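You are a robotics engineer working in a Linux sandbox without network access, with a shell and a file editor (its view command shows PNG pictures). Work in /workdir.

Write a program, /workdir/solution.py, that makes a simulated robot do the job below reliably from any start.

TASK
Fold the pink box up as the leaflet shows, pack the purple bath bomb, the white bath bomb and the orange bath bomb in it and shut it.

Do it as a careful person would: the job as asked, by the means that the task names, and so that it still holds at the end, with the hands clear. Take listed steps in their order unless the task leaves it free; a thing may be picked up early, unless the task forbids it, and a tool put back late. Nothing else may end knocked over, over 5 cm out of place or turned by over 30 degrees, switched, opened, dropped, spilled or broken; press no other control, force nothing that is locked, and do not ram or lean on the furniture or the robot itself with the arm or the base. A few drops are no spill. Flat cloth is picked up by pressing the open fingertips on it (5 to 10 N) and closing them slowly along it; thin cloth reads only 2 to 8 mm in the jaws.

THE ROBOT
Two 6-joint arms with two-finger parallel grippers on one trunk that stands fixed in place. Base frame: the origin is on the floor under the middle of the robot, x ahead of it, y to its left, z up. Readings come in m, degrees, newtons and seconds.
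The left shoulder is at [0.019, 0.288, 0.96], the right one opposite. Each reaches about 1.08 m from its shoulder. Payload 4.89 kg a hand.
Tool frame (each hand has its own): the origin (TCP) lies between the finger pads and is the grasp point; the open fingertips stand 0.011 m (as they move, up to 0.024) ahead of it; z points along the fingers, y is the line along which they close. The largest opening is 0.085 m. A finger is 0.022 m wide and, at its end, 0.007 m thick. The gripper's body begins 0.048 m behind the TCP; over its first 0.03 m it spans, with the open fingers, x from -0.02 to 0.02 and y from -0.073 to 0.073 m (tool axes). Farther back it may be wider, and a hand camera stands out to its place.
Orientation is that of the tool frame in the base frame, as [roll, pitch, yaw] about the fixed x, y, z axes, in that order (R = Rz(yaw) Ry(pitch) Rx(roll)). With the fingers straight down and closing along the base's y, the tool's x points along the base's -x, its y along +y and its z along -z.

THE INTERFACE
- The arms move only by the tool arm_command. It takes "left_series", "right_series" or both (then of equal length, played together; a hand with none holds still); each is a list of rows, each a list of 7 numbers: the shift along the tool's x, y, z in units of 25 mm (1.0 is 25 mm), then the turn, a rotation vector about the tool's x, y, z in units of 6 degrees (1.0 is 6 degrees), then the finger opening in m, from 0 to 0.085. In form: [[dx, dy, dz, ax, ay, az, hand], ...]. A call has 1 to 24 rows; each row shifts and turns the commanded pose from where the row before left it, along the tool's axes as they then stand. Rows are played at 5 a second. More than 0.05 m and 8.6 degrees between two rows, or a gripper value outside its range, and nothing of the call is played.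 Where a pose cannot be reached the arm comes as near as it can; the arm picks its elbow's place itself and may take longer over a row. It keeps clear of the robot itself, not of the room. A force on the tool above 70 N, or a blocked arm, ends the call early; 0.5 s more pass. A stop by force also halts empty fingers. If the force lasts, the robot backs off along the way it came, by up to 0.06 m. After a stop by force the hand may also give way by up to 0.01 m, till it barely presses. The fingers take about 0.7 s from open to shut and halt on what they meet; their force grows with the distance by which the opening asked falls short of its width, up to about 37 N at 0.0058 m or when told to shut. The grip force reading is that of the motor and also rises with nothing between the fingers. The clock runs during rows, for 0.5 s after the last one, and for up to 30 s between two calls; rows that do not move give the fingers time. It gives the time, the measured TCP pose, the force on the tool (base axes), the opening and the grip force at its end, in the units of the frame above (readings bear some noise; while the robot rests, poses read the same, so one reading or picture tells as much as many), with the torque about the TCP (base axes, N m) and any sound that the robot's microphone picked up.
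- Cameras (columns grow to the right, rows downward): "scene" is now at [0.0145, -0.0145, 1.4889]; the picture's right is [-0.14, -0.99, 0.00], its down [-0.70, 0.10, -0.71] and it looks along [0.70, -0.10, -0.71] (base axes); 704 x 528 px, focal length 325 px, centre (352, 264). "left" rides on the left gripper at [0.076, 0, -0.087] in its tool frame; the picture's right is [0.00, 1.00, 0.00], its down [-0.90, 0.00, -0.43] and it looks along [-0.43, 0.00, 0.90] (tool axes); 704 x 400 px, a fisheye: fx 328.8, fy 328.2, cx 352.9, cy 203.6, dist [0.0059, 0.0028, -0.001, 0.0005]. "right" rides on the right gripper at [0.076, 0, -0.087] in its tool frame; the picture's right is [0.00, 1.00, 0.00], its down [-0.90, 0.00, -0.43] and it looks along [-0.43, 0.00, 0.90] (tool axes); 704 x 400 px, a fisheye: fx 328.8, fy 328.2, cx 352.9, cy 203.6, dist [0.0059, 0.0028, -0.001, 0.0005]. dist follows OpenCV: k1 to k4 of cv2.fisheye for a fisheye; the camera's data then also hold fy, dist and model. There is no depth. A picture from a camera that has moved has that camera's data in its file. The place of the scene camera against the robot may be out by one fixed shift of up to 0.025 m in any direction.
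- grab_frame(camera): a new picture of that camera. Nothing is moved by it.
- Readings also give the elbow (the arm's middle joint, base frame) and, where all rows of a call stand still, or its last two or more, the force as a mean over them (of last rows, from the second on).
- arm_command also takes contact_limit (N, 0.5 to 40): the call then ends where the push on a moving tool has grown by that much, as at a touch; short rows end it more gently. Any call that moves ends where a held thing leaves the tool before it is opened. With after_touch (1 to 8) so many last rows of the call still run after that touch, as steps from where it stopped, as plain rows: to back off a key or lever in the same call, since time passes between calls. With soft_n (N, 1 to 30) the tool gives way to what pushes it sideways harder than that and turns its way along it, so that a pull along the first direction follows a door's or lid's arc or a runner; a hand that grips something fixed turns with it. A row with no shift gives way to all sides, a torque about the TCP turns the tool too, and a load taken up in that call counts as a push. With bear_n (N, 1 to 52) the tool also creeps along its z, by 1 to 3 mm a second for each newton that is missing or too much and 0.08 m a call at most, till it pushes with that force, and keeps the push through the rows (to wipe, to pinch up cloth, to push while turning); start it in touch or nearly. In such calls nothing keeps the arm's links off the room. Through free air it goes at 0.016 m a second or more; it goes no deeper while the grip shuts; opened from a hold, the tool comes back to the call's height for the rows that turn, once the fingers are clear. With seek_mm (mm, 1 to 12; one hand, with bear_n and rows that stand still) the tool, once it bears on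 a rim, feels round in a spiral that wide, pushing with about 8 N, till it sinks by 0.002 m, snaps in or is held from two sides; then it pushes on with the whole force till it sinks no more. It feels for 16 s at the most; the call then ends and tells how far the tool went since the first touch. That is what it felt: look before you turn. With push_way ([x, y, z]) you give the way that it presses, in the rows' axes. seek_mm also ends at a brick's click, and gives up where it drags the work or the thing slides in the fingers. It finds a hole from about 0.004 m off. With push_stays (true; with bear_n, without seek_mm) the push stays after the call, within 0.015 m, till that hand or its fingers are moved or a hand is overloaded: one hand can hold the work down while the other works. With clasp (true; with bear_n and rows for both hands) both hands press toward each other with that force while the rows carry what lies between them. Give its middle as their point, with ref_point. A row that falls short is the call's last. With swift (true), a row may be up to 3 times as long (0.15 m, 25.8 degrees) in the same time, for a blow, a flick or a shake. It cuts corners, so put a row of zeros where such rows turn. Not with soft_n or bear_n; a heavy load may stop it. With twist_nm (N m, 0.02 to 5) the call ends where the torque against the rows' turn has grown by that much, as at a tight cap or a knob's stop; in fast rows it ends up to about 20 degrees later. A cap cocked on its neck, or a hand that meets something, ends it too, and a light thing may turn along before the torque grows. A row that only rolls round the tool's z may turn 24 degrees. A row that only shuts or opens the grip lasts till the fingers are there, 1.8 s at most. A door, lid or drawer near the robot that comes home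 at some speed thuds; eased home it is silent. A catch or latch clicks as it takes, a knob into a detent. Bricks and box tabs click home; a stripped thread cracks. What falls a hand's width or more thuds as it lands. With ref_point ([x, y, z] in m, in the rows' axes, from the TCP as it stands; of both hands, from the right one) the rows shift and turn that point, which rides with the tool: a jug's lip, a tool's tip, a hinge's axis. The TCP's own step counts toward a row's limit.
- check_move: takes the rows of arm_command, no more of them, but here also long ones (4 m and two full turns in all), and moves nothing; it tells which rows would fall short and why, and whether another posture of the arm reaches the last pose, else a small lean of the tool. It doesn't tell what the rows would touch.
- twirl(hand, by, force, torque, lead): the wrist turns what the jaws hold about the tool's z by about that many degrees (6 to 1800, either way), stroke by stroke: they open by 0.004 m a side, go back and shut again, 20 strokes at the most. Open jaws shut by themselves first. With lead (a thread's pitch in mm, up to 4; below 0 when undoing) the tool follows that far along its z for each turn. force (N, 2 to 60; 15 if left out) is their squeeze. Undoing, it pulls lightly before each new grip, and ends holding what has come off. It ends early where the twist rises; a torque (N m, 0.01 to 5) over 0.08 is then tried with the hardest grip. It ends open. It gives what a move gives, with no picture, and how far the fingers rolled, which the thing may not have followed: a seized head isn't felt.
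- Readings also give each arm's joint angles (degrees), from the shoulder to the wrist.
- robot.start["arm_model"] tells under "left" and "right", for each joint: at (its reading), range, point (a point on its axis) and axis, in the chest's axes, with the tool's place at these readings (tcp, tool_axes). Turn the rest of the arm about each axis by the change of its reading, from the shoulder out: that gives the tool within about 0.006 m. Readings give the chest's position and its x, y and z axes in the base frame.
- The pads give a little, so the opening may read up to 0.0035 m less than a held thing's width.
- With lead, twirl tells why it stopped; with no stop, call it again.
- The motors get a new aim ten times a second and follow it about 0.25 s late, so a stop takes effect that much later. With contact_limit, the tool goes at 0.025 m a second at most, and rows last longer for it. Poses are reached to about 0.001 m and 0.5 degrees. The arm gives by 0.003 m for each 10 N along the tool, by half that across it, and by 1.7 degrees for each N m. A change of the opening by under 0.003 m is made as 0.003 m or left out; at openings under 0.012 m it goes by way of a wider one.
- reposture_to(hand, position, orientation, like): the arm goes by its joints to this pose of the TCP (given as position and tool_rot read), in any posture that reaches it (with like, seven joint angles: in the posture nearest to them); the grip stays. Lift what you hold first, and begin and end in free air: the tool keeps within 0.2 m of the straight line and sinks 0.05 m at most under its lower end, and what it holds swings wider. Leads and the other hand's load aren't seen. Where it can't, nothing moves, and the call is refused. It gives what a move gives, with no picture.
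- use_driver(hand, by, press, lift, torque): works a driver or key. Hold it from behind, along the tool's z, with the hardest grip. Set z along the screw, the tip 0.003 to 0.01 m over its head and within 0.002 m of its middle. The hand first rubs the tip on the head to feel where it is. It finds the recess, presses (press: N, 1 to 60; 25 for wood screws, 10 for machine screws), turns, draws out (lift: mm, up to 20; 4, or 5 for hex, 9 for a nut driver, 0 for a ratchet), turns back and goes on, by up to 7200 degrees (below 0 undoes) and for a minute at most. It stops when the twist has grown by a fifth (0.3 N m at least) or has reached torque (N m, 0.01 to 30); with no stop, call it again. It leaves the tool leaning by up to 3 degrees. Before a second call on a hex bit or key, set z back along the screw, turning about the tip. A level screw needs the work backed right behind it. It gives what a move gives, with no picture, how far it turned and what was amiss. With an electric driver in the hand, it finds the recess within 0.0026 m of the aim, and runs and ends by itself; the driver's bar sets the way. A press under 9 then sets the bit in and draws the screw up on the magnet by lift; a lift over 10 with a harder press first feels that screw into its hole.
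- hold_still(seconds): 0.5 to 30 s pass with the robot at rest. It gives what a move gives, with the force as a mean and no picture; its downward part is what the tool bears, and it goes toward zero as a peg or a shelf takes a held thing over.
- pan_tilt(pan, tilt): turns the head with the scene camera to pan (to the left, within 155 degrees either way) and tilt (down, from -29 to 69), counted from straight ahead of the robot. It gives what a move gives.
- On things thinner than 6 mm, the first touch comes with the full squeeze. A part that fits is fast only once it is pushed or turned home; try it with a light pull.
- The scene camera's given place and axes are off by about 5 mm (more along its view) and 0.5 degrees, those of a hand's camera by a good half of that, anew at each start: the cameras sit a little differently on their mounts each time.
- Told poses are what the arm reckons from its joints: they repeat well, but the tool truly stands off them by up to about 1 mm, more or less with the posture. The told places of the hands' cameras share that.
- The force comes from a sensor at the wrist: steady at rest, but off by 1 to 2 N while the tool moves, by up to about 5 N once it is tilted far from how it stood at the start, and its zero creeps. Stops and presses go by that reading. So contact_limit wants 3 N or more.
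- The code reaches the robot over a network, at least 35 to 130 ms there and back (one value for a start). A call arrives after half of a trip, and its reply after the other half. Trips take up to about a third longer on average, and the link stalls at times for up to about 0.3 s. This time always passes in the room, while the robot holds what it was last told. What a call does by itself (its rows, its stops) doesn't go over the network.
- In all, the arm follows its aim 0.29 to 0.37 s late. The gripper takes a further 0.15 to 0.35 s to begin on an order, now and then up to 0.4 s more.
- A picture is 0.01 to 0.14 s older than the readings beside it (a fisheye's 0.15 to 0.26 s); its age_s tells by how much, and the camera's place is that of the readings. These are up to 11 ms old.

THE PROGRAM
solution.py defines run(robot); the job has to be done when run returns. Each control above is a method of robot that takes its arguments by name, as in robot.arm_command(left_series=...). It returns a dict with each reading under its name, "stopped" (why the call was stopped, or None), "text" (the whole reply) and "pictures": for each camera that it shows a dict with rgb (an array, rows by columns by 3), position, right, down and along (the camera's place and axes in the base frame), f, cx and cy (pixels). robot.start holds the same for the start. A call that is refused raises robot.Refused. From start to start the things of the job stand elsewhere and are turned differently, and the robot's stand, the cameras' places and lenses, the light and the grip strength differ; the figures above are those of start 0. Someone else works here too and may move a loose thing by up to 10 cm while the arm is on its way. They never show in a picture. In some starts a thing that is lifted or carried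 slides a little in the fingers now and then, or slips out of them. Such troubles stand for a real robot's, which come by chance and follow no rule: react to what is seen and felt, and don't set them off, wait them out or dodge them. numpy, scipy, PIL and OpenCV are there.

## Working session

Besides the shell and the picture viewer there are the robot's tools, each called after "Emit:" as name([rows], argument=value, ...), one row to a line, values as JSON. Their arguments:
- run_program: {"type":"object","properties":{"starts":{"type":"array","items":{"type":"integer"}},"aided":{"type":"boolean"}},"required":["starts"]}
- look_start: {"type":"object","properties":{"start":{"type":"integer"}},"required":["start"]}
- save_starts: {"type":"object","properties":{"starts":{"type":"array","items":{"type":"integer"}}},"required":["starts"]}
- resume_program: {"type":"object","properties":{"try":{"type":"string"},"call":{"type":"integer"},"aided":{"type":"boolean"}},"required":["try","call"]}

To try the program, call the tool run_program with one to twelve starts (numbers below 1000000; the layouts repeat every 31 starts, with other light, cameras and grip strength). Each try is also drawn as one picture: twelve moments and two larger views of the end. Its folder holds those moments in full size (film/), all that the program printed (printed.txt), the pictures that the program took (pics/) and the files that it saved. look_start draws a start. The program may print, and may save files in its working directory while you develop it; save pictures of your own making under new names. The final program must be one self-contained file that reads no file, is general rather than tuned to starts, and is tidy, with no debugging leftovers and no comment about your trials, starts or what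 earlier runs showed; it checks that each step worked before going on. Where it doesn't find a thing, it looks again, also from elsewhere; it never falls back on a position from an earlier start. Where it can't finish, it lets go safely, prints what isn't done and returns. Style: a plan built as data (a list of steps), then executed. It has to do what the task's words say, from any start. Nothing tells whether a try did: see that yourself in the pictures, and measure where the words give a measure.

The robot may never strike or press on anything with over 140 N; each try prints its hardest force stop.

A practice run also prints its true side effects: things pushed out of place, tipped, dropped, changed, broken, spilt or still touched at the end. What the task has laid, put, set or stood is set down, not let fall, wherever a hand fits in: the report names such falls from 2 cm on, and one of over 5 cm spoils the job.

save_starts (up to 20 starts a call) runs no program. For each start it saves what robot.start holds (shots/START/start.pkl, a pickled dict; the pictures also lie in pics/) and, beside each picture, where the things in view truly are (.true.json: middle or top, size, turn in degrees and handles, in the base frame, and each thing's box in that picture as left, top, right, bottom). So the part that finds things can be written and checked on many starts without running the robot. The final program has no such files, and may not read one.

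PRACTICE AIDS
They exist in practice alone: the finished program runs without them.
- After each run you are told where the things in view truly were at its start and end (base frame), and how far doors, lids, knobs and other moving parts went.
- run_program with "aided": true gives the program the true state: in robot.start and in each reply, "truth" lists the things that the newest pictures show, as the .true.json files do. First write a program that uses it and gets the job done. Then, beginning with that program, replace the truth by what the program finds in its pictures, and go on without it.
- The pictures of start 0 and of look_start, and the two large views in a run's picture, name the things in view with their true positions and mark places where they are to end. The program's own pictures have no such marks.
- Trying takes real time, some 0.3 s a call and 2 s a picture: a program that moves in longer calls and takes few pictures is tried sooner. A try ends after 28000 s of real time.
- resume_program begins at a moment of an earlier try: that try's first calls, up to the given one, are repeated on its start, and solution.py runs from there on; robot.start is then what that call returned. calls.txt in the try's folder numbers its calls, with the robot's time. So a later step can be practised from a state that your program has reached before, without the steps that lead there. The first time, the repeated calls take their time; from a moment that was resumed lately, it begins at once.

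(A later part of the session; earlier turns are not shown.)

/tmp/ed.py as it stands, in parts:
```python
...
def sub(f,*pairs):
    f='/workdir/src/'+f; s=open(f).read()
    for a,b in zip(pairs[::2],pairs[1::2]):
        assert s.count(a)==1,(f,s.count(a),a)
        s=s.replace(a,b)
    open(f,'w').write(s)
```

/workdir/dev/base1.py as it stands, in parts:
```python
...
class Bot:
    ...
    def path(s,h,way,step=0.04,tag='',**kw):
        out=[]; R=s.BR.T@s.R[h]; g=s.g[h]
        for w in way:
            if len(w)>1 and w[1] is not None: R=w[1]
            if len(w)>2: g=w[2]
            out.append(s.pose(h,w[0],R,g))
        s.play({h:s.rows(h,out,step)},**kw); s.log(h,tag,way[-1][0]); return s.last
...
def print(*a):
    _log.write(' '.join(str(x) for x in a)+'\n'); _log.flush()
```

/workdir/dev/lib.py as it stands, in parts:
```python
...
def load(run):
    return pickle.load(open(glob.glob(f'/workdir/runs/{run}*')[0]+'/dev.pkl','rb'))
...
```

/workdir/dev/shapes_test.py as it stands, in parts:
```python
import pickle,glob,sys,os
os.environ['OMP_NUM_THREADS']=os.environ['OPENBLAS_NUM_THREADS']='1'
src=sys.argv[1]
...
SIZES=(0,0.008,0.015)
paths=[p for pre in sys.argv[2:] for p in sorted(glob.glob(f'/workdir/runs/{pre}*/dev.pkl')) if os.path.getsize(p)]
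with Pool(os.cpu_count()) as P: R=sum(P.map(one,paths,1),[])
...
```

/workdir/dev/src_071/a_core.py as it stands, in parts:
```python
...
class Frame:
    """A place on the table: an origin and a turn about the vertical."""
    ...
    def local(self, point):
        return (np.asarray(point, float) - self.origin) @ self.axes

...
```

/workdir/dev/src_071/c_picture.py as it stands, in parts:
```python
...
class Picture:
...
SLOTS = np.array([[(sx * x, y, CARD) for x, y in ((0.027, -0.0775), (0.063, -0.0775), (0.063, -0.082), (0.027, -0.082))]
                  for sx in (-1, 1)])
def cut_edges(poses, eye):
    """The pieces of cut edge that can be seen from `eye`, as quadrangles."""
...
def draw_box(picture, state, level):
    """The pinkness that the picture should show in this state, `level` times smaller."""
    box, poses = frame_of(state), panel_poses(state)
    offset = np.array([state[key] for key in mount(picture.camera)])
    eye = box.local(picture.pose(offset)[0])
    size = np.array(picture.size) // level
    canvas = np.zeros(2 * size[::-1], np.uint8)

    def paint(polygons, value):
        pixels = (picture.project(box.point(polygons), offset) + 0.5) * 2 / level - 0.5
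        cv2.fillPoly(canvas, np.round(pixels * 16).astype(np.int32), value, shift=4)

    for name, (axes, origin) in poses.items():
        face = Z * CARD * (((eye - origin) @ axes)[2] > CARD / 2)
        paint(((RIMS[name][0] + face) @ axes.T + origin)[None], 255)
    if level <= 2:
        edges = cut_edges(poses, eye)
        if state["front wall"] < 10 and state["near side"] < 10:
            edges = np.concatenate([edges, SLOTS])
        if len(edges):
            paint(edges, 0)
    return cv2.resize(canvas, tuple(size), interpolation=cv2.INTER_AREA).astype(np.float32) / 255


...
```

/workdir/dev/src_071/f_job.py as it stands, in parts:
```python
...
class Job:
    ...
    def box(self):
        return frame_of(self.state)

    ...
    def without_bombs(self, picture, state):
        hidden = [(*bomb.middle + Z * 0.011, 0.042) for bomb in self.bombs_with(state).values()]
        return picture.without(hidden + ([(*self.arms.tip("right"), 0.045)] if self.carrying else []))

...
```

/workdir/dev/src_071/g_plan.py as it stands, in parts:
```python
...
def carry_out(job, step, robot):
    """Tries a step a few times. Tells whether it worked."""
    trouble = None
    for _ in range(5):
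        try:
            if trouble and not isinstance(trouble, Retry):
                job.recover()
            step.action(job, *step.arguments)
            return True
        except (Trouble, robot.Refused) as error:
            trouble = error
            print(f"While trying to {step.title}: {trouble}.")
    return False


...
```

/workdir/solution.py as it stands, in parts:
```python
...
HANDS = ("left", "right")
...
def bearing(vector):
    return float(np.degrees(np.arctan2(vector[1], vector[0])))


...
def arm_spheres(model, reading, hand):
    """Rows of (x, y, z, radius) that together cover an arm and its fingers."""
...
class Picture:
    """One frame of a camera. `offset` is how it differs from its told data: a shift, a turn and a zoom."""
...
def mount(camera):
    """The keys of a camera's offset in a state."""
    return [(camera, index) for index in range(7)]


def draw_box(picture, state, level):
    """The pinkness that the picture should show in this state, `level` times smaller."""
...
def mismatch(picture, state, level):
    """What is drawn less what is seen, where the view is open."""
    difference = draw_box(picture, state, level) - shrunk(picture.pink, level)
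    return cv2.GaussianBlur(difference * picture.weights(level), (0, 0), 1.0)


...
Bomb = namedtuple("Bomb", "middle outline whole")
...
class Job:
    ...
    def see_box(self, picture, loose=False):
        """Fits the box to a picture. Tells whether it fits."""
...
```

View /workdir/v/m.png

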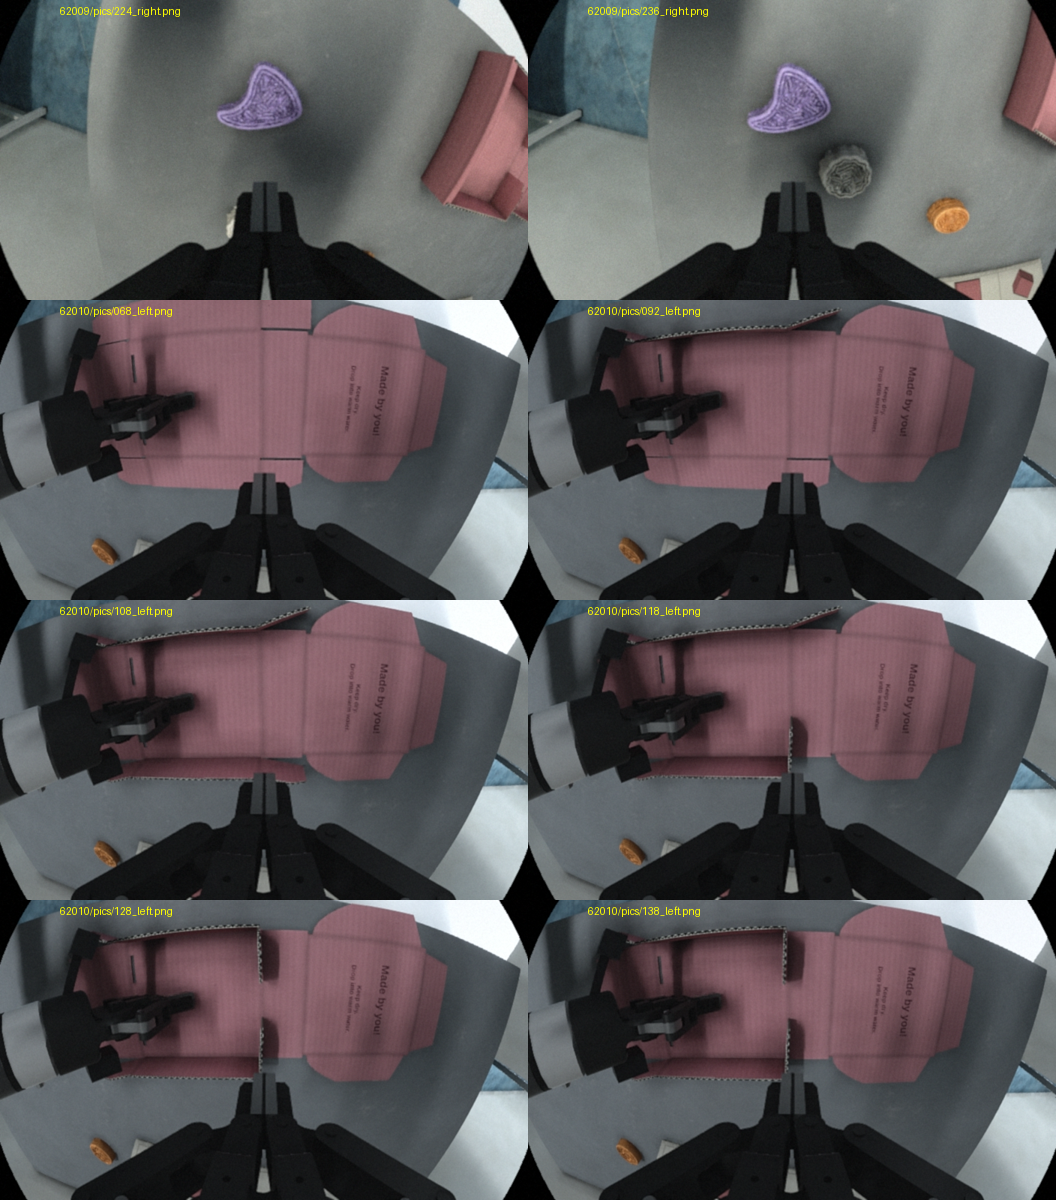

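```bash
cd /workdir && ./build stop=5
```

```text
1934 lines 99851 bytes
```

Emit:
run_program(starts=[62010], aided=true)

```text
start 62010: the program ran to its end; ended at 239 s after 94 calls; force stops 0; side effects: kueh box is still touched; picture: runs/072_start62010/film.png
truly, at the start (base frame, m): pink box middle [0.724, 0.169, 0.741], turned 12.0 degrees; purple bath bomb middle [0.798, -0.346, 0.75], turned -81.0 degrees; pink box inside top [0.724, 0.17, 0.743], turned 12.0 degrees; white bath bomb middle [0.812, -0.122, 0.751], turned -112.0 degrees; orange bath bomb middle [1.031, -0.076, 0.75], turned 29.0 degrees; pink box left back ear middle [0.597, 0.256, 0.741], turned to 0.0 degrees (shut 90.0, open 0.0); pink box left lid wing middle [0.584, 0.367, 0.741], turned to 0.0 degrees (shut 90.0, open 0.0); pink box back wall middle [0.701, 0.279, 0.741], turned to -0.0 degrees (shut 90.0, open 0.0); pink box left side middle [0.619, 0.147, 0.741], turned to -0.0 degrees (shut 90.0, open 0.0); pink box lid middle [0.679, 0.383, 0.741], turned to 0.0 degrees (shut 90.0, open 0.0); pink box lid flap middle [0.659, 0.484, 0.741], turned to 0.0 degrees (shut 90.0, open 0.0); pink box right back ear middle [0.806, 0.3, 0.741], turned to 0.0 degrees (shut 90.0, open 0.0); pink box right lid wing middle [0.774, 0.406, 0.741], turned to 0.0 degrees (shut 90.0, open 0.0); pink box left front ear middle [0.642, 0.037, 0.741], turned to -0.0 degrees (shut 90.0, open 0.0); pink box right side middle [0.829, 0.191, 0.741], turned to -0.0 degrees (shut 90.0, open 0.0); pink box front wall middle [0.747, 0.059, 0.741], turned to -0.0 degrees (shut 90.0, open 0.0)
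truly, at the end (base frame, m): pink box middle [0.705, 0.154, 0.741], turned 4.0 degrees; pink box inside top [0.705, 0.156, 0.743], turned 4.0 degrees; orange bath bomb middle [1.031, -0.076, 0.75], turned 29.0 degrees; pink box left side middle [0.623, 0.147, 0.767], turned to 87.9 degrees (shut 90.0, open 0.0); pink box right side middle [0.787, 0.16, 0.767], turned to 87.3 degrees (shut 90.0, open 0.0); pink box front wall middle [0.713, 0.042, 0.742], turned to 0.1 degrees (shut 90.0, open 0.0); pink box left back ear middle [0.644, 0.233, 0.768], turned to 88.2 degrees (shut 90.0, open 0.0); pink box right back ear middle [0.752, 0.242, 0.768], turned to 87.4 degrees (shut 90.0, open 0.0); pink box wall top middle [0.716, 0.013, 0.742], turned to 0.3 degrees (shut 90.0, open 0.0); pink box right front ear middle [0.802, 0.049, 0.767], turned to -12.9 degrees (shut 90.0, open 0.0); pink box left front ear middle [0.622, 0.036, 0.767], turned to -18.4 degrees (shut 90.0, open 0.0); pink box back wall middle [0.696, 0.266, 0.742], turned to 0.2 degrees (shut 90.0, open 0.0); pink box inner wall middle [0.718, -0.015, 0.742], turned to -0.0 degrees (shut 90.0, open 0.0); pink box lid middle [0.688, 0.372, 0.742], turned to -0.2 degrees (shut 90.0, open 0.0); pink box right lid wing middle [0.784, 0.383, 0.742], turned to 0.1 degrees (shut 90.0, open 0.0); pink box left lid wing middle [0.591, 0.368, 0.742], turned to 0.3 degrees (shut 90.0, open 0.0)
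truly, parts that move: pink box left back ear turns from 90 (shut) to 0 (open) degrees: 0 at the start, -38.6 to 151.9 on the way, 88.2 at the end; pink box left lid wing turns from 90 (shut) to 0 (open) degrees: 0 at the start, 0 to 0.3 on the way, 0.3 at the end; pink box back wall turns from 90 (shut) to 0 (open) degrees: -0 at the start, -0.1 to 0.2 on the way, 0.2 at the end; pink box left side turns from 90 (shut) to 0 (open) degrees: -0 at the start, -0 to 149.3 on the way, 87.9 at the end; pink box lid turns from 90 (shut) to 0 (open) degrees: 0 at the start, -0.2 to 0.1 on the way, -0.2 at the end; pink box lid flap turns from 90 (shut) to 0 (open) degrees: 0 at the start, 0 to 0.1 on the way, 0.1 at the end; pink box right back ear turns from 90 (shut) to 0 (open) degrees: 0 at the start, -27.9 to 150.5 on the way, 87.4 at the end; pink box right lid wing turns from 90 (shut) to 0 (open) degrees: 0 at the start, 0 to 0.1 on the way, 0.1 at the end
While trying to fold up the near side: the near side slipped off the finger.
```

```bash
cd /workdir && ./build final && cmp solution.py dev/solution_071.py && grep "see left" runs/072*/log.txt | cut -c1-150 | tail -5
cat > dev/rep10.py <<'E'
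import pickle,json,glob,sys
exec(''.join(open(f).read() for f in sorted(glob.glob(sys.argv[1]+'/[a-y]_*.py'))))
from PIL import Image
D=pickle.load(open('/workdir/runs/072_start62010/dev.pkl','rb')); rec=D['pics'][-1]
sph=np.vstack([arm_spheres(D['model'][h],rec['last'],h) for h in HANDS])
ims=[]
for n in ('128_left','138_left'):
    job=Job.__new__(Job); job.state=dict(rec['state']); job.held=None; job.carrying=None; job.packed=[]; job.bombs={c:Bomb(*b) for c,b in rec['bombs'].items()}
    b='/workdir/runs/071_start62010/pics/'+n
    j=json.load(open(b+'.json')); j={k:np.array(v) if isinstance(v,list) and k!='dist' else v for k,v in j.items()}; j['rgb']=np.array(Image.open(b+'.png').convert('RGB'))
    d=j['position']-rec['data']['position']; job.state['x']+=d[0]; job.state['y']+=d[1]; job.state['yaw']+=bearing(j['right'])-bearing(rec['data']['right'])
    p=Picture('left',j,np.array([job.state[k] for k in mount('left')]),sph+[*d,0]); job.shapes=shapes=rec['searches']
    s0=dict(job.state); ok=job.see_box(p)
    print(n,d.round(4),ok,{k:round(float(v),3) for k,v in job.state.items() if isinstance(k,str) and abs(v)>0})
    for st in (s0,job.state): print([round(float((mismatch(p,{**st,**s},2)**2).sum())) for s in shapes])
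    for ang in (3,88): ims.append(np.dstack([p.pink,p.pink*(1-p.black)+0.5*~p.open_view,draw_box(p,{**job.state,'near back ear':ang},1)]).clip(0,1)[:150,250:450])
Image.fromarray((np.vstack([np.hstack(ims[:2]),np.hstack(ims[2:])])*255).astype(np.uint8)).resize((1000,750)).save('/workdir/v/m.png')
E
python3 dev/rep10.py dev/src_069 | grep left; python3 dev/rep10.py src
```

```text
1792 lines 90893 bytes
 * see left ok mis0.000 @(0.706,0.152,0.7401,3.5) err[-0.3 -1.0 0.1]-0.07 ns:0/4 cpu0.8
 * see left ok mis0.000 @(0.708,0.152,0.7401,3.1) err[-0.7 -1.1 0.1]-0.03 ns:89 nbe:-16/-18 nfe:-14/-18 cpu0.9
 * see left ok mis0.000 @(0.705,0.152,0.7401,3.9) err[-0.3 -1.3 0.1]-0.04 ns:88 fs:87 nbe:-18 nfe:-14/-18 fbe:-14 ffe:-14 cpu1.0
 * see left ok mis0.000 @(0.705,0.153,0.7401,4.5) err[0.1 -1.0 0.1]0.25 ns:88 fs:87 nbe:-18 nfe:-14/-18 fbe:87 ffe:-13 cpu0.9
 * see left ok mis0.000 @(0.705,0.153,0.7401,4.5) err[-0.0 -1.1 0.1]0.08 ns:88 fs:87 nbe:89 nfe:-14/-18 fbe:87 ffe:-13 cpu0.9
128_left [ 0.0013 -0.0001 -0.0004] True {'x': 0.706, 'y': 0.153, 'z': 0.74, 'yaw': 4.789, 'near side': 87.832, 'near back ear': 89.105, 'near front ear': -14.215, 'far side': 87.582, 'far back ear': 87.342, 'far front ear': -13.254}
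138_left [0.002  0.0004 0.0006] True {'x': 0.707, 'y': 0.153, 'z': 0.74, 'yaw': 4.805, 'near side': 88.437, 'near back ear': 91.918, 'near front ear': -14.215, 'far side': 87.521, 'far back ear': 87.318, 'far front ear': -13.209}
128_left [ 0.0013 -0.0001 -0.0004] True {'x': 0.706, 'y': 0.153, 'z': 0.74, 'yaw': 4.78, 'near side': 87.873, 'near back ear': 89.17, 'near front ear': -14.215, 'far side': 87.51, 'far back ear': 87.36, 'far front ear': -13.237}
[126, 93, 81, 86, 101, 105, 108, 105, 109, 112, 112, 115, 111, 109, 111, 115, 112, 110, 111, 113, 109, 110, 113, 106, 111, 117, 114, 110, 107, 95, 80, 79, 90, 101, 110, 107, 116, 119]
[107, 78, 64, 60, 70, 76, 81, 84, 88, 85, 88, 87, 89, 88, 91, 91, 87, 92, 85, 84, 87, 84, 87, 87, 86, 90, 88, 84, 81, 71, 56, 54, 65, 81, 88, 90, 95, 85]
138_left [0.002  0.0004 0.0006] True {'x': 0.707, 'y': 0.153, 'z': 0.74, 'yaw': 4.808, 'near side': 88.418, 'near back ear': 92.23, 'near front ear': -14.219, 'far side': 87.566, 'far back ear': 87.325, 'far front ear': -13.166}
[105, 71, 62, 66, 82, 89, 89, 89, 91, 90, 92, 97, 94, 92, 92, 96, 94, 87, 91, 91, 93, 96, 96, 90, 89, 89, 92, 93, 83, 85, 77, 62, 59, 69, 79, 87, 95, 92]
[92, 67, 59, 62, 75, 84, 88, 83, 87, 87, 90, 90, 89, 93, 94, 89, 86, 83, 87, 89, 88, 89, 83, 84, 89, 91, 91, 88, 89, 81, 67, 59, 57, 69, 80, 85, 87, 92]
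```

View /workdir/v/m.png

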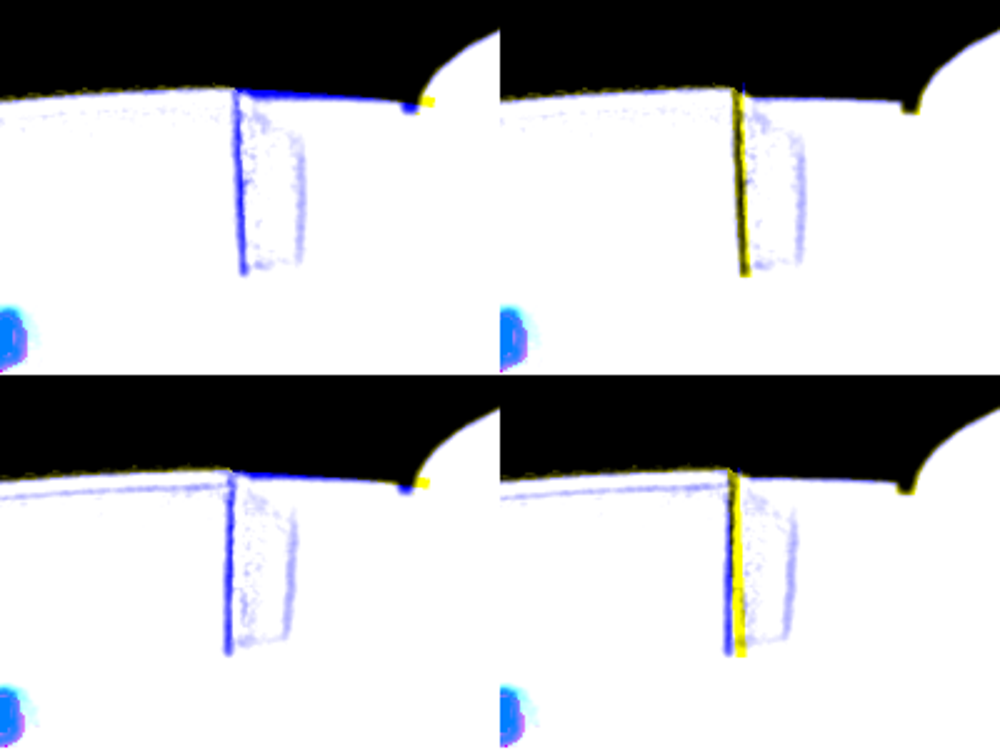

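```bash
cd /workdir && cat > dev/edge_test.py <<'E'
import pickle,glob,sys,os
os.environ['OMP_NUM_THREADS']=os.environ['OPENBLAS_NUM_THREADS']='1'
code=''.join(open(f).read() for f in sorted(glob.glob('/workdir/dev/src_071/[a-y]_*.py')))
assert 'paint(edges, 0)' in code
exec(code.replace('paint(edges, 0)','paint(edges, EDGE)'))
cv2.setNumThreads(1)
from multiprocessing import Pool
def one(path):
    global EDGE
    D=pickle.load(open(path,'rb')); out=[]
    for r in D['pics']:
        if not r.get('searches') or r['searches']==[{}] or not r['frame']: continue
        data=dict(r['data'],rgb=cv2.imdecode(r['png'],1))
        sph=np.vstack([arm_spheres(D['model'][h],r['last'],h) for h in HANDS])
        p=Picture(r['cam'],data,np.array([r['state'][k] for k in mount(r['cam'])]),sph)
        name=list(r['searches'][0])[-1] if len(r['searches'][0])==1 else ('front wall' if 'front wall' in r['searches'][0] else 'lid')
        if name not in r['angles']: continue
        for EDGE in VALUES:
            job=Job.__new__(Job); job.state=dict(r['state']); job.shapes=r['searches']; job.held=None; job.carrying=None; job.packed=[]
            job.bombs={c:Bomb(*b) for c,b in r['bombs'].items()}
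            F=Frame(*r['frame']); ok=job.see_box(p); m=np.nan
            if 'ear' in name and r['angles'][name]>76:
                q=job.without_bombs(p,job.state); c=np.array([(mismatch(q,{**job.state,**s},2)**2).sum() for s in r['searches']]); a=np.array([s[name] for s in r['searches']])
                m=c[a<74].min()-c[a>76].min()
            out.append((EDGE,name,ok,job.state[name]-r['angles'][name],*(F.local(job.box.origin)[:2]*1000),m,r['angles'][name]))
    return out
VALUES=eval(sys.argv[1])
paths=[p for pre in sys.argv[2:] for p in sorted(glob.glob(f'/workdir/runs/{pre}*/dev.pkl'))]
with Pool(2) as P: R=sum(P.map(one,paths,1),[])
for v in VALUES:
    print('EDGE',v,'unfit',sum(not r[2] for r in R if r[0]==v))
    for n in sorted({r[1] for r in R}):
        A=np.array([r[3:] for r in R if r[0]==v and r[1]==n])
        print(f'  {n:15s} n{len(A):3d} ang {A[:,0].mean():+.1f}±{A[:,0].std():.1f} x {A[:,1].mean():+.1f}±{A[:,1].std():.1f} y {A[:,2].mean():+.1f}±{A[:,2].std():.1f}', np.sort(A[:,3])[:4].round() if 'ear' in n.split() else '')
E
time python3 dev/edge_test.py "(0,70)" 066 063 072 070
```

```text
EDGE 0 unfit 0
  far back ear    n 22 ang +0.0±0.4 x -0.3±0.4 y -0.1±0.6 [19. 25. 26. 27.]
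  far front ear   n 21 ang -0.4±0.7 x -0.3±0.6 y -0.4±0.7 [20. 25. 25. 25.]
  far side        n 22 ang -0.4±0.3 x -0.4±0.5 y -0.1±0.6 
  far wing        n 28 ang -0.9±1.9 x -0.3±0.7 y +0.5±0.6 
  flap            n 21 ang +2.1±0.3 x -0.2±0.7 y +1.1±0.6 
  front wall      n 21 ang -0.1±0.4 x -0.2±0.5 y +0.7±0.5 
  lid             n 21 ang -2.7±2.9 x -0.1±0.8 y -2.2±1.1 
  near back ear   n 23 ang -3.5±17.6 x -0.3±0.5 y -0.1±0.6 [1. 2. 2. 6.]
  near front ear  n 21 ang +0.1±0.9 x -0.3±0.5 y -0.5±0.7 [3. 4. 4. 5.]
  near side       n 23 ang -0.3±0.8 x -0.6±0.5 y -0.2±0.6 
  near wing       n 25 ang -1.0±4.5 x -0.0±0.8 y +0.3±0.6 
EDGE 70 unfit 0
  far back ear    n 22 ang +0.1±0.4 x -0.4±0.4 y -0.1±0.6 [16. 24. 24. 25.]
  far front ear   n 21 ang -0.3±0.6 x -0.3±0.6 y -0.4±0.7 [18. 24. 25. 26.]
  far side        n 22 ang +0.6±0.3 x -0.3±0.5 y -0.1±0.6 
  far wing        n 28 ang -0.2±1.3 x -0.0±0.7 y +0.6±0.6 
  flap            n 21 ang +3.2±2.4 x +0.1±0.8 y +1.4±0.5 
  front wall      n 21 ang -0.0±0.4 x -0.2±0.5 y +0.6±0.5 
  lid             n 21 ang -2.1±2.0 x +0.2±0.7 y -2.2±1.1 
  near back ear   n 23 ang +0.2±0.4 x -0.4±0.5 y -0.2±0.6 [11. 12. 12. 15.]
  near front ear  n 21 ang -0.2±0.7 x -0.3±0.5 y -0.4±0.7 [12. 12. 12. 13.]
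  near side       n 23 ang +0.5±1.0 x -0.7±0.5 y -0.2±0.6 
  near wing       n 25 ang +0.1±5.0 x +0.2±0.8 y +0.4±0.6 
real	4m51.188s
user	9m15.215s
sys	0m3.608s
```

```bash
cd /workdir && python3 - <<'E'
exec(open('/workdir/dev/ed.py').read())
sub('c_picture.py','''        edges = cut_edges(poses, eye)
        if state["front wall"] < 10 and state["near side"] < 10:
            edges = np.concatenate([edges, SLOTS])
        if len(edges):
            paint(edges, 0)
''','''        edges = cut_edges(poses, eye)
        if len(edges):
            paint(edges, 70)   # the open flutes keep a little of the pink
        if state["front wall"] < 10 and state["near side"] < 10:
            paint(SLOTS, 0)
''')
s=open('/workdir/dev/edge_test.py').read()
s=s.replace("dev/src_071","src").replace("paint(edges, 0)","paint(edges, 70)").replace("if name not in r['angles']: continue","if name not in r['angles'] or name not in ('lid','flap','near wing','far wing'): continue")
s=s.replace("            out.append(","            if abs(job.state[name]-r['angles'][name])>4: print(EDGE,path.split('/')[-2],r['call'],name,round(job.state[name]),r['angles'][name],(F.local(job.box.origin)[:2]*1000).round(1),round(job.state['back wall']),flush=True)\n            out.append(")
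open('/workdir/dev/edge_test2.py','w').write(s)
E
python3 dev/edge_test2.py "(0,70)" 066 063 070 | grep start | sort
```

```text
0 063_start31 253 lid 87 92.1 [ 0.2 -4. ] 88
0 063_start34 170 near wing 21 6.5 [ 1.  -0.2] 0
0 063_start34 343 lid 87 92.3 [ 1.5 -2.5] 89
0 063_start59 173 far wing 12 7.5 [-1.3  0.4] 0
0 063_start60 277 lid 86 92.4 [-0.7 -0.6] 89
0 063_start60 283 lid 86 92.1 [-1.  -0.2] 90
0 063_start61 189 near wing 19 5.8 [0.5 0.1] 0
0 066_start102 276 lid 87 92.1 [-0.9 -3.2] 88
0 066_start103 269 lid 87 92.2 [-1.  -1.2] 89
0 066_start104 269 lid 86 92.2 [ 0.2 -2.4] 89
0 066_start108 283 lid 87 92.2 [-0.3 -2.3] 90
70 063_start34 170 near wing 23 6.5 [ 1.1 -0.2] 0
70 063_start59 285 lid 88 92.2 [ 0.3 -3.1] 88
70 063_start60 277 lid 88 92.4 [-0.2 -0.5] 89
70 063_start60 283 lid 87 92.1 [-0.9  0.1] 90
70 063_start61 189 near wing 22 5.8 [0.6 0.2] 0
70 066_start101 205 flap 108 99.2 [-0.4  1.5] 0
70 066_start104 269 lid 87 92.2 [ 0.3 -2.7] 89
70 066_start107 220 flap 109 98.4 [1.  1.7] 0
70 066_start108 185 flap 108 99.7 [1.3 1.1] 0
```

```bash
cd /workdir && sed -i "s/ or name not in ('lid','flap','near wing','far wing')/ or name not in ('lid','flap','near wing','near back ear','near front ear','near side','far wing')/" dev/edge_test2.py && python3 dev/edge_test2.py "(35,50)" 066 063 070 072 | cut -c1-100
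```

```text
35 066_start102 276 lid 88 92.1 [-0.9 -3.4] 88
35 066_start103 269 lid 88 92.2 [-0.8 -1.4] 89
35 066_start104 269 lid 87 92.2 [ 0.3 -2.5] 89
50 066_start104 269 lid 87 92.2 [ 0.4 -2.3] 89
35 066_start108 185 flap 107 99.7 [1.1 1. ] 0
50 066_start108 185 flap 107 99.7 [1.2 1. ] 0
50 066_start107 220 flap 107 98.4 [0.9 1.6] 0
35 066_start108 283 lid 88 92.2 [ 0.1 -2.4] 90
35 063_start34 170 near wing 21 6.5 [ 1.  -0.2] 0
50 063_start34 170 near wing 23 6.5 [ 1.1 -0.2] 0
35 063_start36 172 near wing 9 4.9 [-0.2  0.5] 0
35 063_start34 343 lid 88 92.3 [ 1.6 -2.7] 88
50 063_start34 343 lid 88 92.3 [ 1.6 -2.5] 89
35 063_start59 173 far wing 12 7.5 [-1.1  0.4] 0
50 063_start59 285 lid 88 92.2 [ 0.4 -2.8] 88
35 063_start61 189 near wing 21 5.8 [0.4 0.2] 0
50 063_start61 189 near wing 21 5.8 [0.5 0.2] 0
35 063_start60 277 lid 87 92.4 [-0.6 -0.5] 89
50 063_start60 277 lid 87 92.4 [-0.5 -0.7] 89
35 063_start60 283 lid 86 92.1 [-1.   0.1] 90
50 063_start60 283 lid 87 92.1 [-1.1 -0.1] 90
EDGE 35 unfit 0
  far wing        n 28 ang -0.5±1.6 x -0.2±0.7 y +0.6±0.5 
  flap            n 21 ang +2.4±1.2 x -0.1±0.8 y +1.2±0.6 
  lid             n 21 ang -2.5±2.4 x +0.0±0.7 y -2.2±1.1 
  near back ear   n 23 ang +0.2±0.4 x -0.3±0.5 y -0.1±0.6 [ 7.  8.  9. 10.]
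  near front ear  n 21 ang -0.1±0.8 x -0.3±0.5 y -0.5±0.7 [8. 9. 9. 9.]
  near side       n 23 ang +0.1±0.9 x -0.6±0.5 y -0.2±0.6 
  near wing       n 25 ang -0.4±4.8 x +0.0±0.8 y +0.4±0.6 
EDGE 50 unfit 0
  far wing        n 28 ang -0.4±1.5 x -0.1±0.7 y +0.6±0.5 
  flap            n 21 ang +2.8±1.8 x +0.0±0.8 y +1.3±0.5 
  lid             n 21 ang -2.3±2.4 x +0.1±0.7 y -2.1±1.1 
  near back ear   n 23 ang +0.2±0.4 x -0.3±0.5 y -0.2±0.6 [ 9. 10. 10. 12.]
  near front ear  n 21 ang -0.1±0.7 x -0.3±0.5 y -0.4±0.7 [ 9. 10. 11. 11.]
  near side       n 23 ang +0.3±1.0 x -0.6±0.5 y -0.2±0.6 
  near wing       n 25 ang -0.2±5.0 x +0.2±0.7 y +0.4±0.6 
```

```bash
cd /workdir && python3 - <<'E'
exec(open('/workdir/dev/ed.py').read())
sub('c_picture.py','paint(edges, 70)','paint(edges, 40)')
sub('g_plan.py','for _ in range(5):','for _ in range(7):')
E
./build final && awk 'length>120' solution.py | wc -l; diff dev/solution_071.py solution.py; python3 dev/rep17c.py | grep right | cut -c1-150; python3 dev/rep10.py src | grep left | cut -c1-160; grep -nE "open\(|pickle|truth|imwrite|import " solution.py
```

```text
1792 lines 90917 bytes
0
490,491d489
<         if state["front wall"] < 10 and state["near side"] < 10:
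<             edges = np.concatenate([edges, SLOTS])
493c491,493
<             paint(edges, 0)
---
>             paint(edges, 40)   # the open flutes keep a little of the pink
>         if state["front wall"] < 10 and state["near side"] < 10:
>             paint(SLOTS, 0)
1769c1769
<     for _ in range(5):
---
>     for _ in range(7):
184_right True 0.0 {'x': 0.718, 'y': 0.171, 'z': 0.739, 'yaw': -43.671, 'front wall': 88.442, 'wall top': 82.0, 'inner wall': 97.0, 'near side': 89.28
202_right True 0.0005525472427892584 {'x': 0.72, 'y': 0.173, 'z': 0.739, 'yaw': -43.344, 'front wall': 86.971, 'wall top': 80.726, 'inner wall': 97.0,
219_right True 0.0 {'x': 0.72, 'y': 0.173, 'z': 0.739, 'yaw': -43.088, 'front wall': 88.714, 'wall top': 82.0, 'inner wall': 97.0, 'near side': 89.235
238_right True 0.0 {'x': 0.719, 'y': 0.171, 'z': 0.739, 'yaw': -42.613, 'front wall': 88.529, 'wall top': 82.0, 'inner wall': 97.0, 'near side': 89.08
128_left [ 0.0013 -0.0001 -0.0004] True {'x': 0.706, 'y': 0.153, 'z': 0.74, 'yaw': 4.786, 'near side': 88.263, 'near back ear': 89.008, 'near front ear': -14.22
138_left [0.002  0.0004 0.0006] True {'x': 0.707, 'y': 0.153, 'z': 0.74, 'yaw': 4.794, 'near side': 88.86, 'near back ear': 91.946, 'near front ear': -14.23, 'f
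7:import re
8:from collections import namedtuple
9:from copy import copy
11:import cv2
12:import numpy as np
13:from scipy import ndimage
14:from scipy.spatial.transform import Rotation
1494:    def prise_open(self, name, stage_name, rest):
1510:            self.prise_open("inner wall", "tray", 22.0)
1532:            self.prise_open("lid", "lid", 9.0)
```

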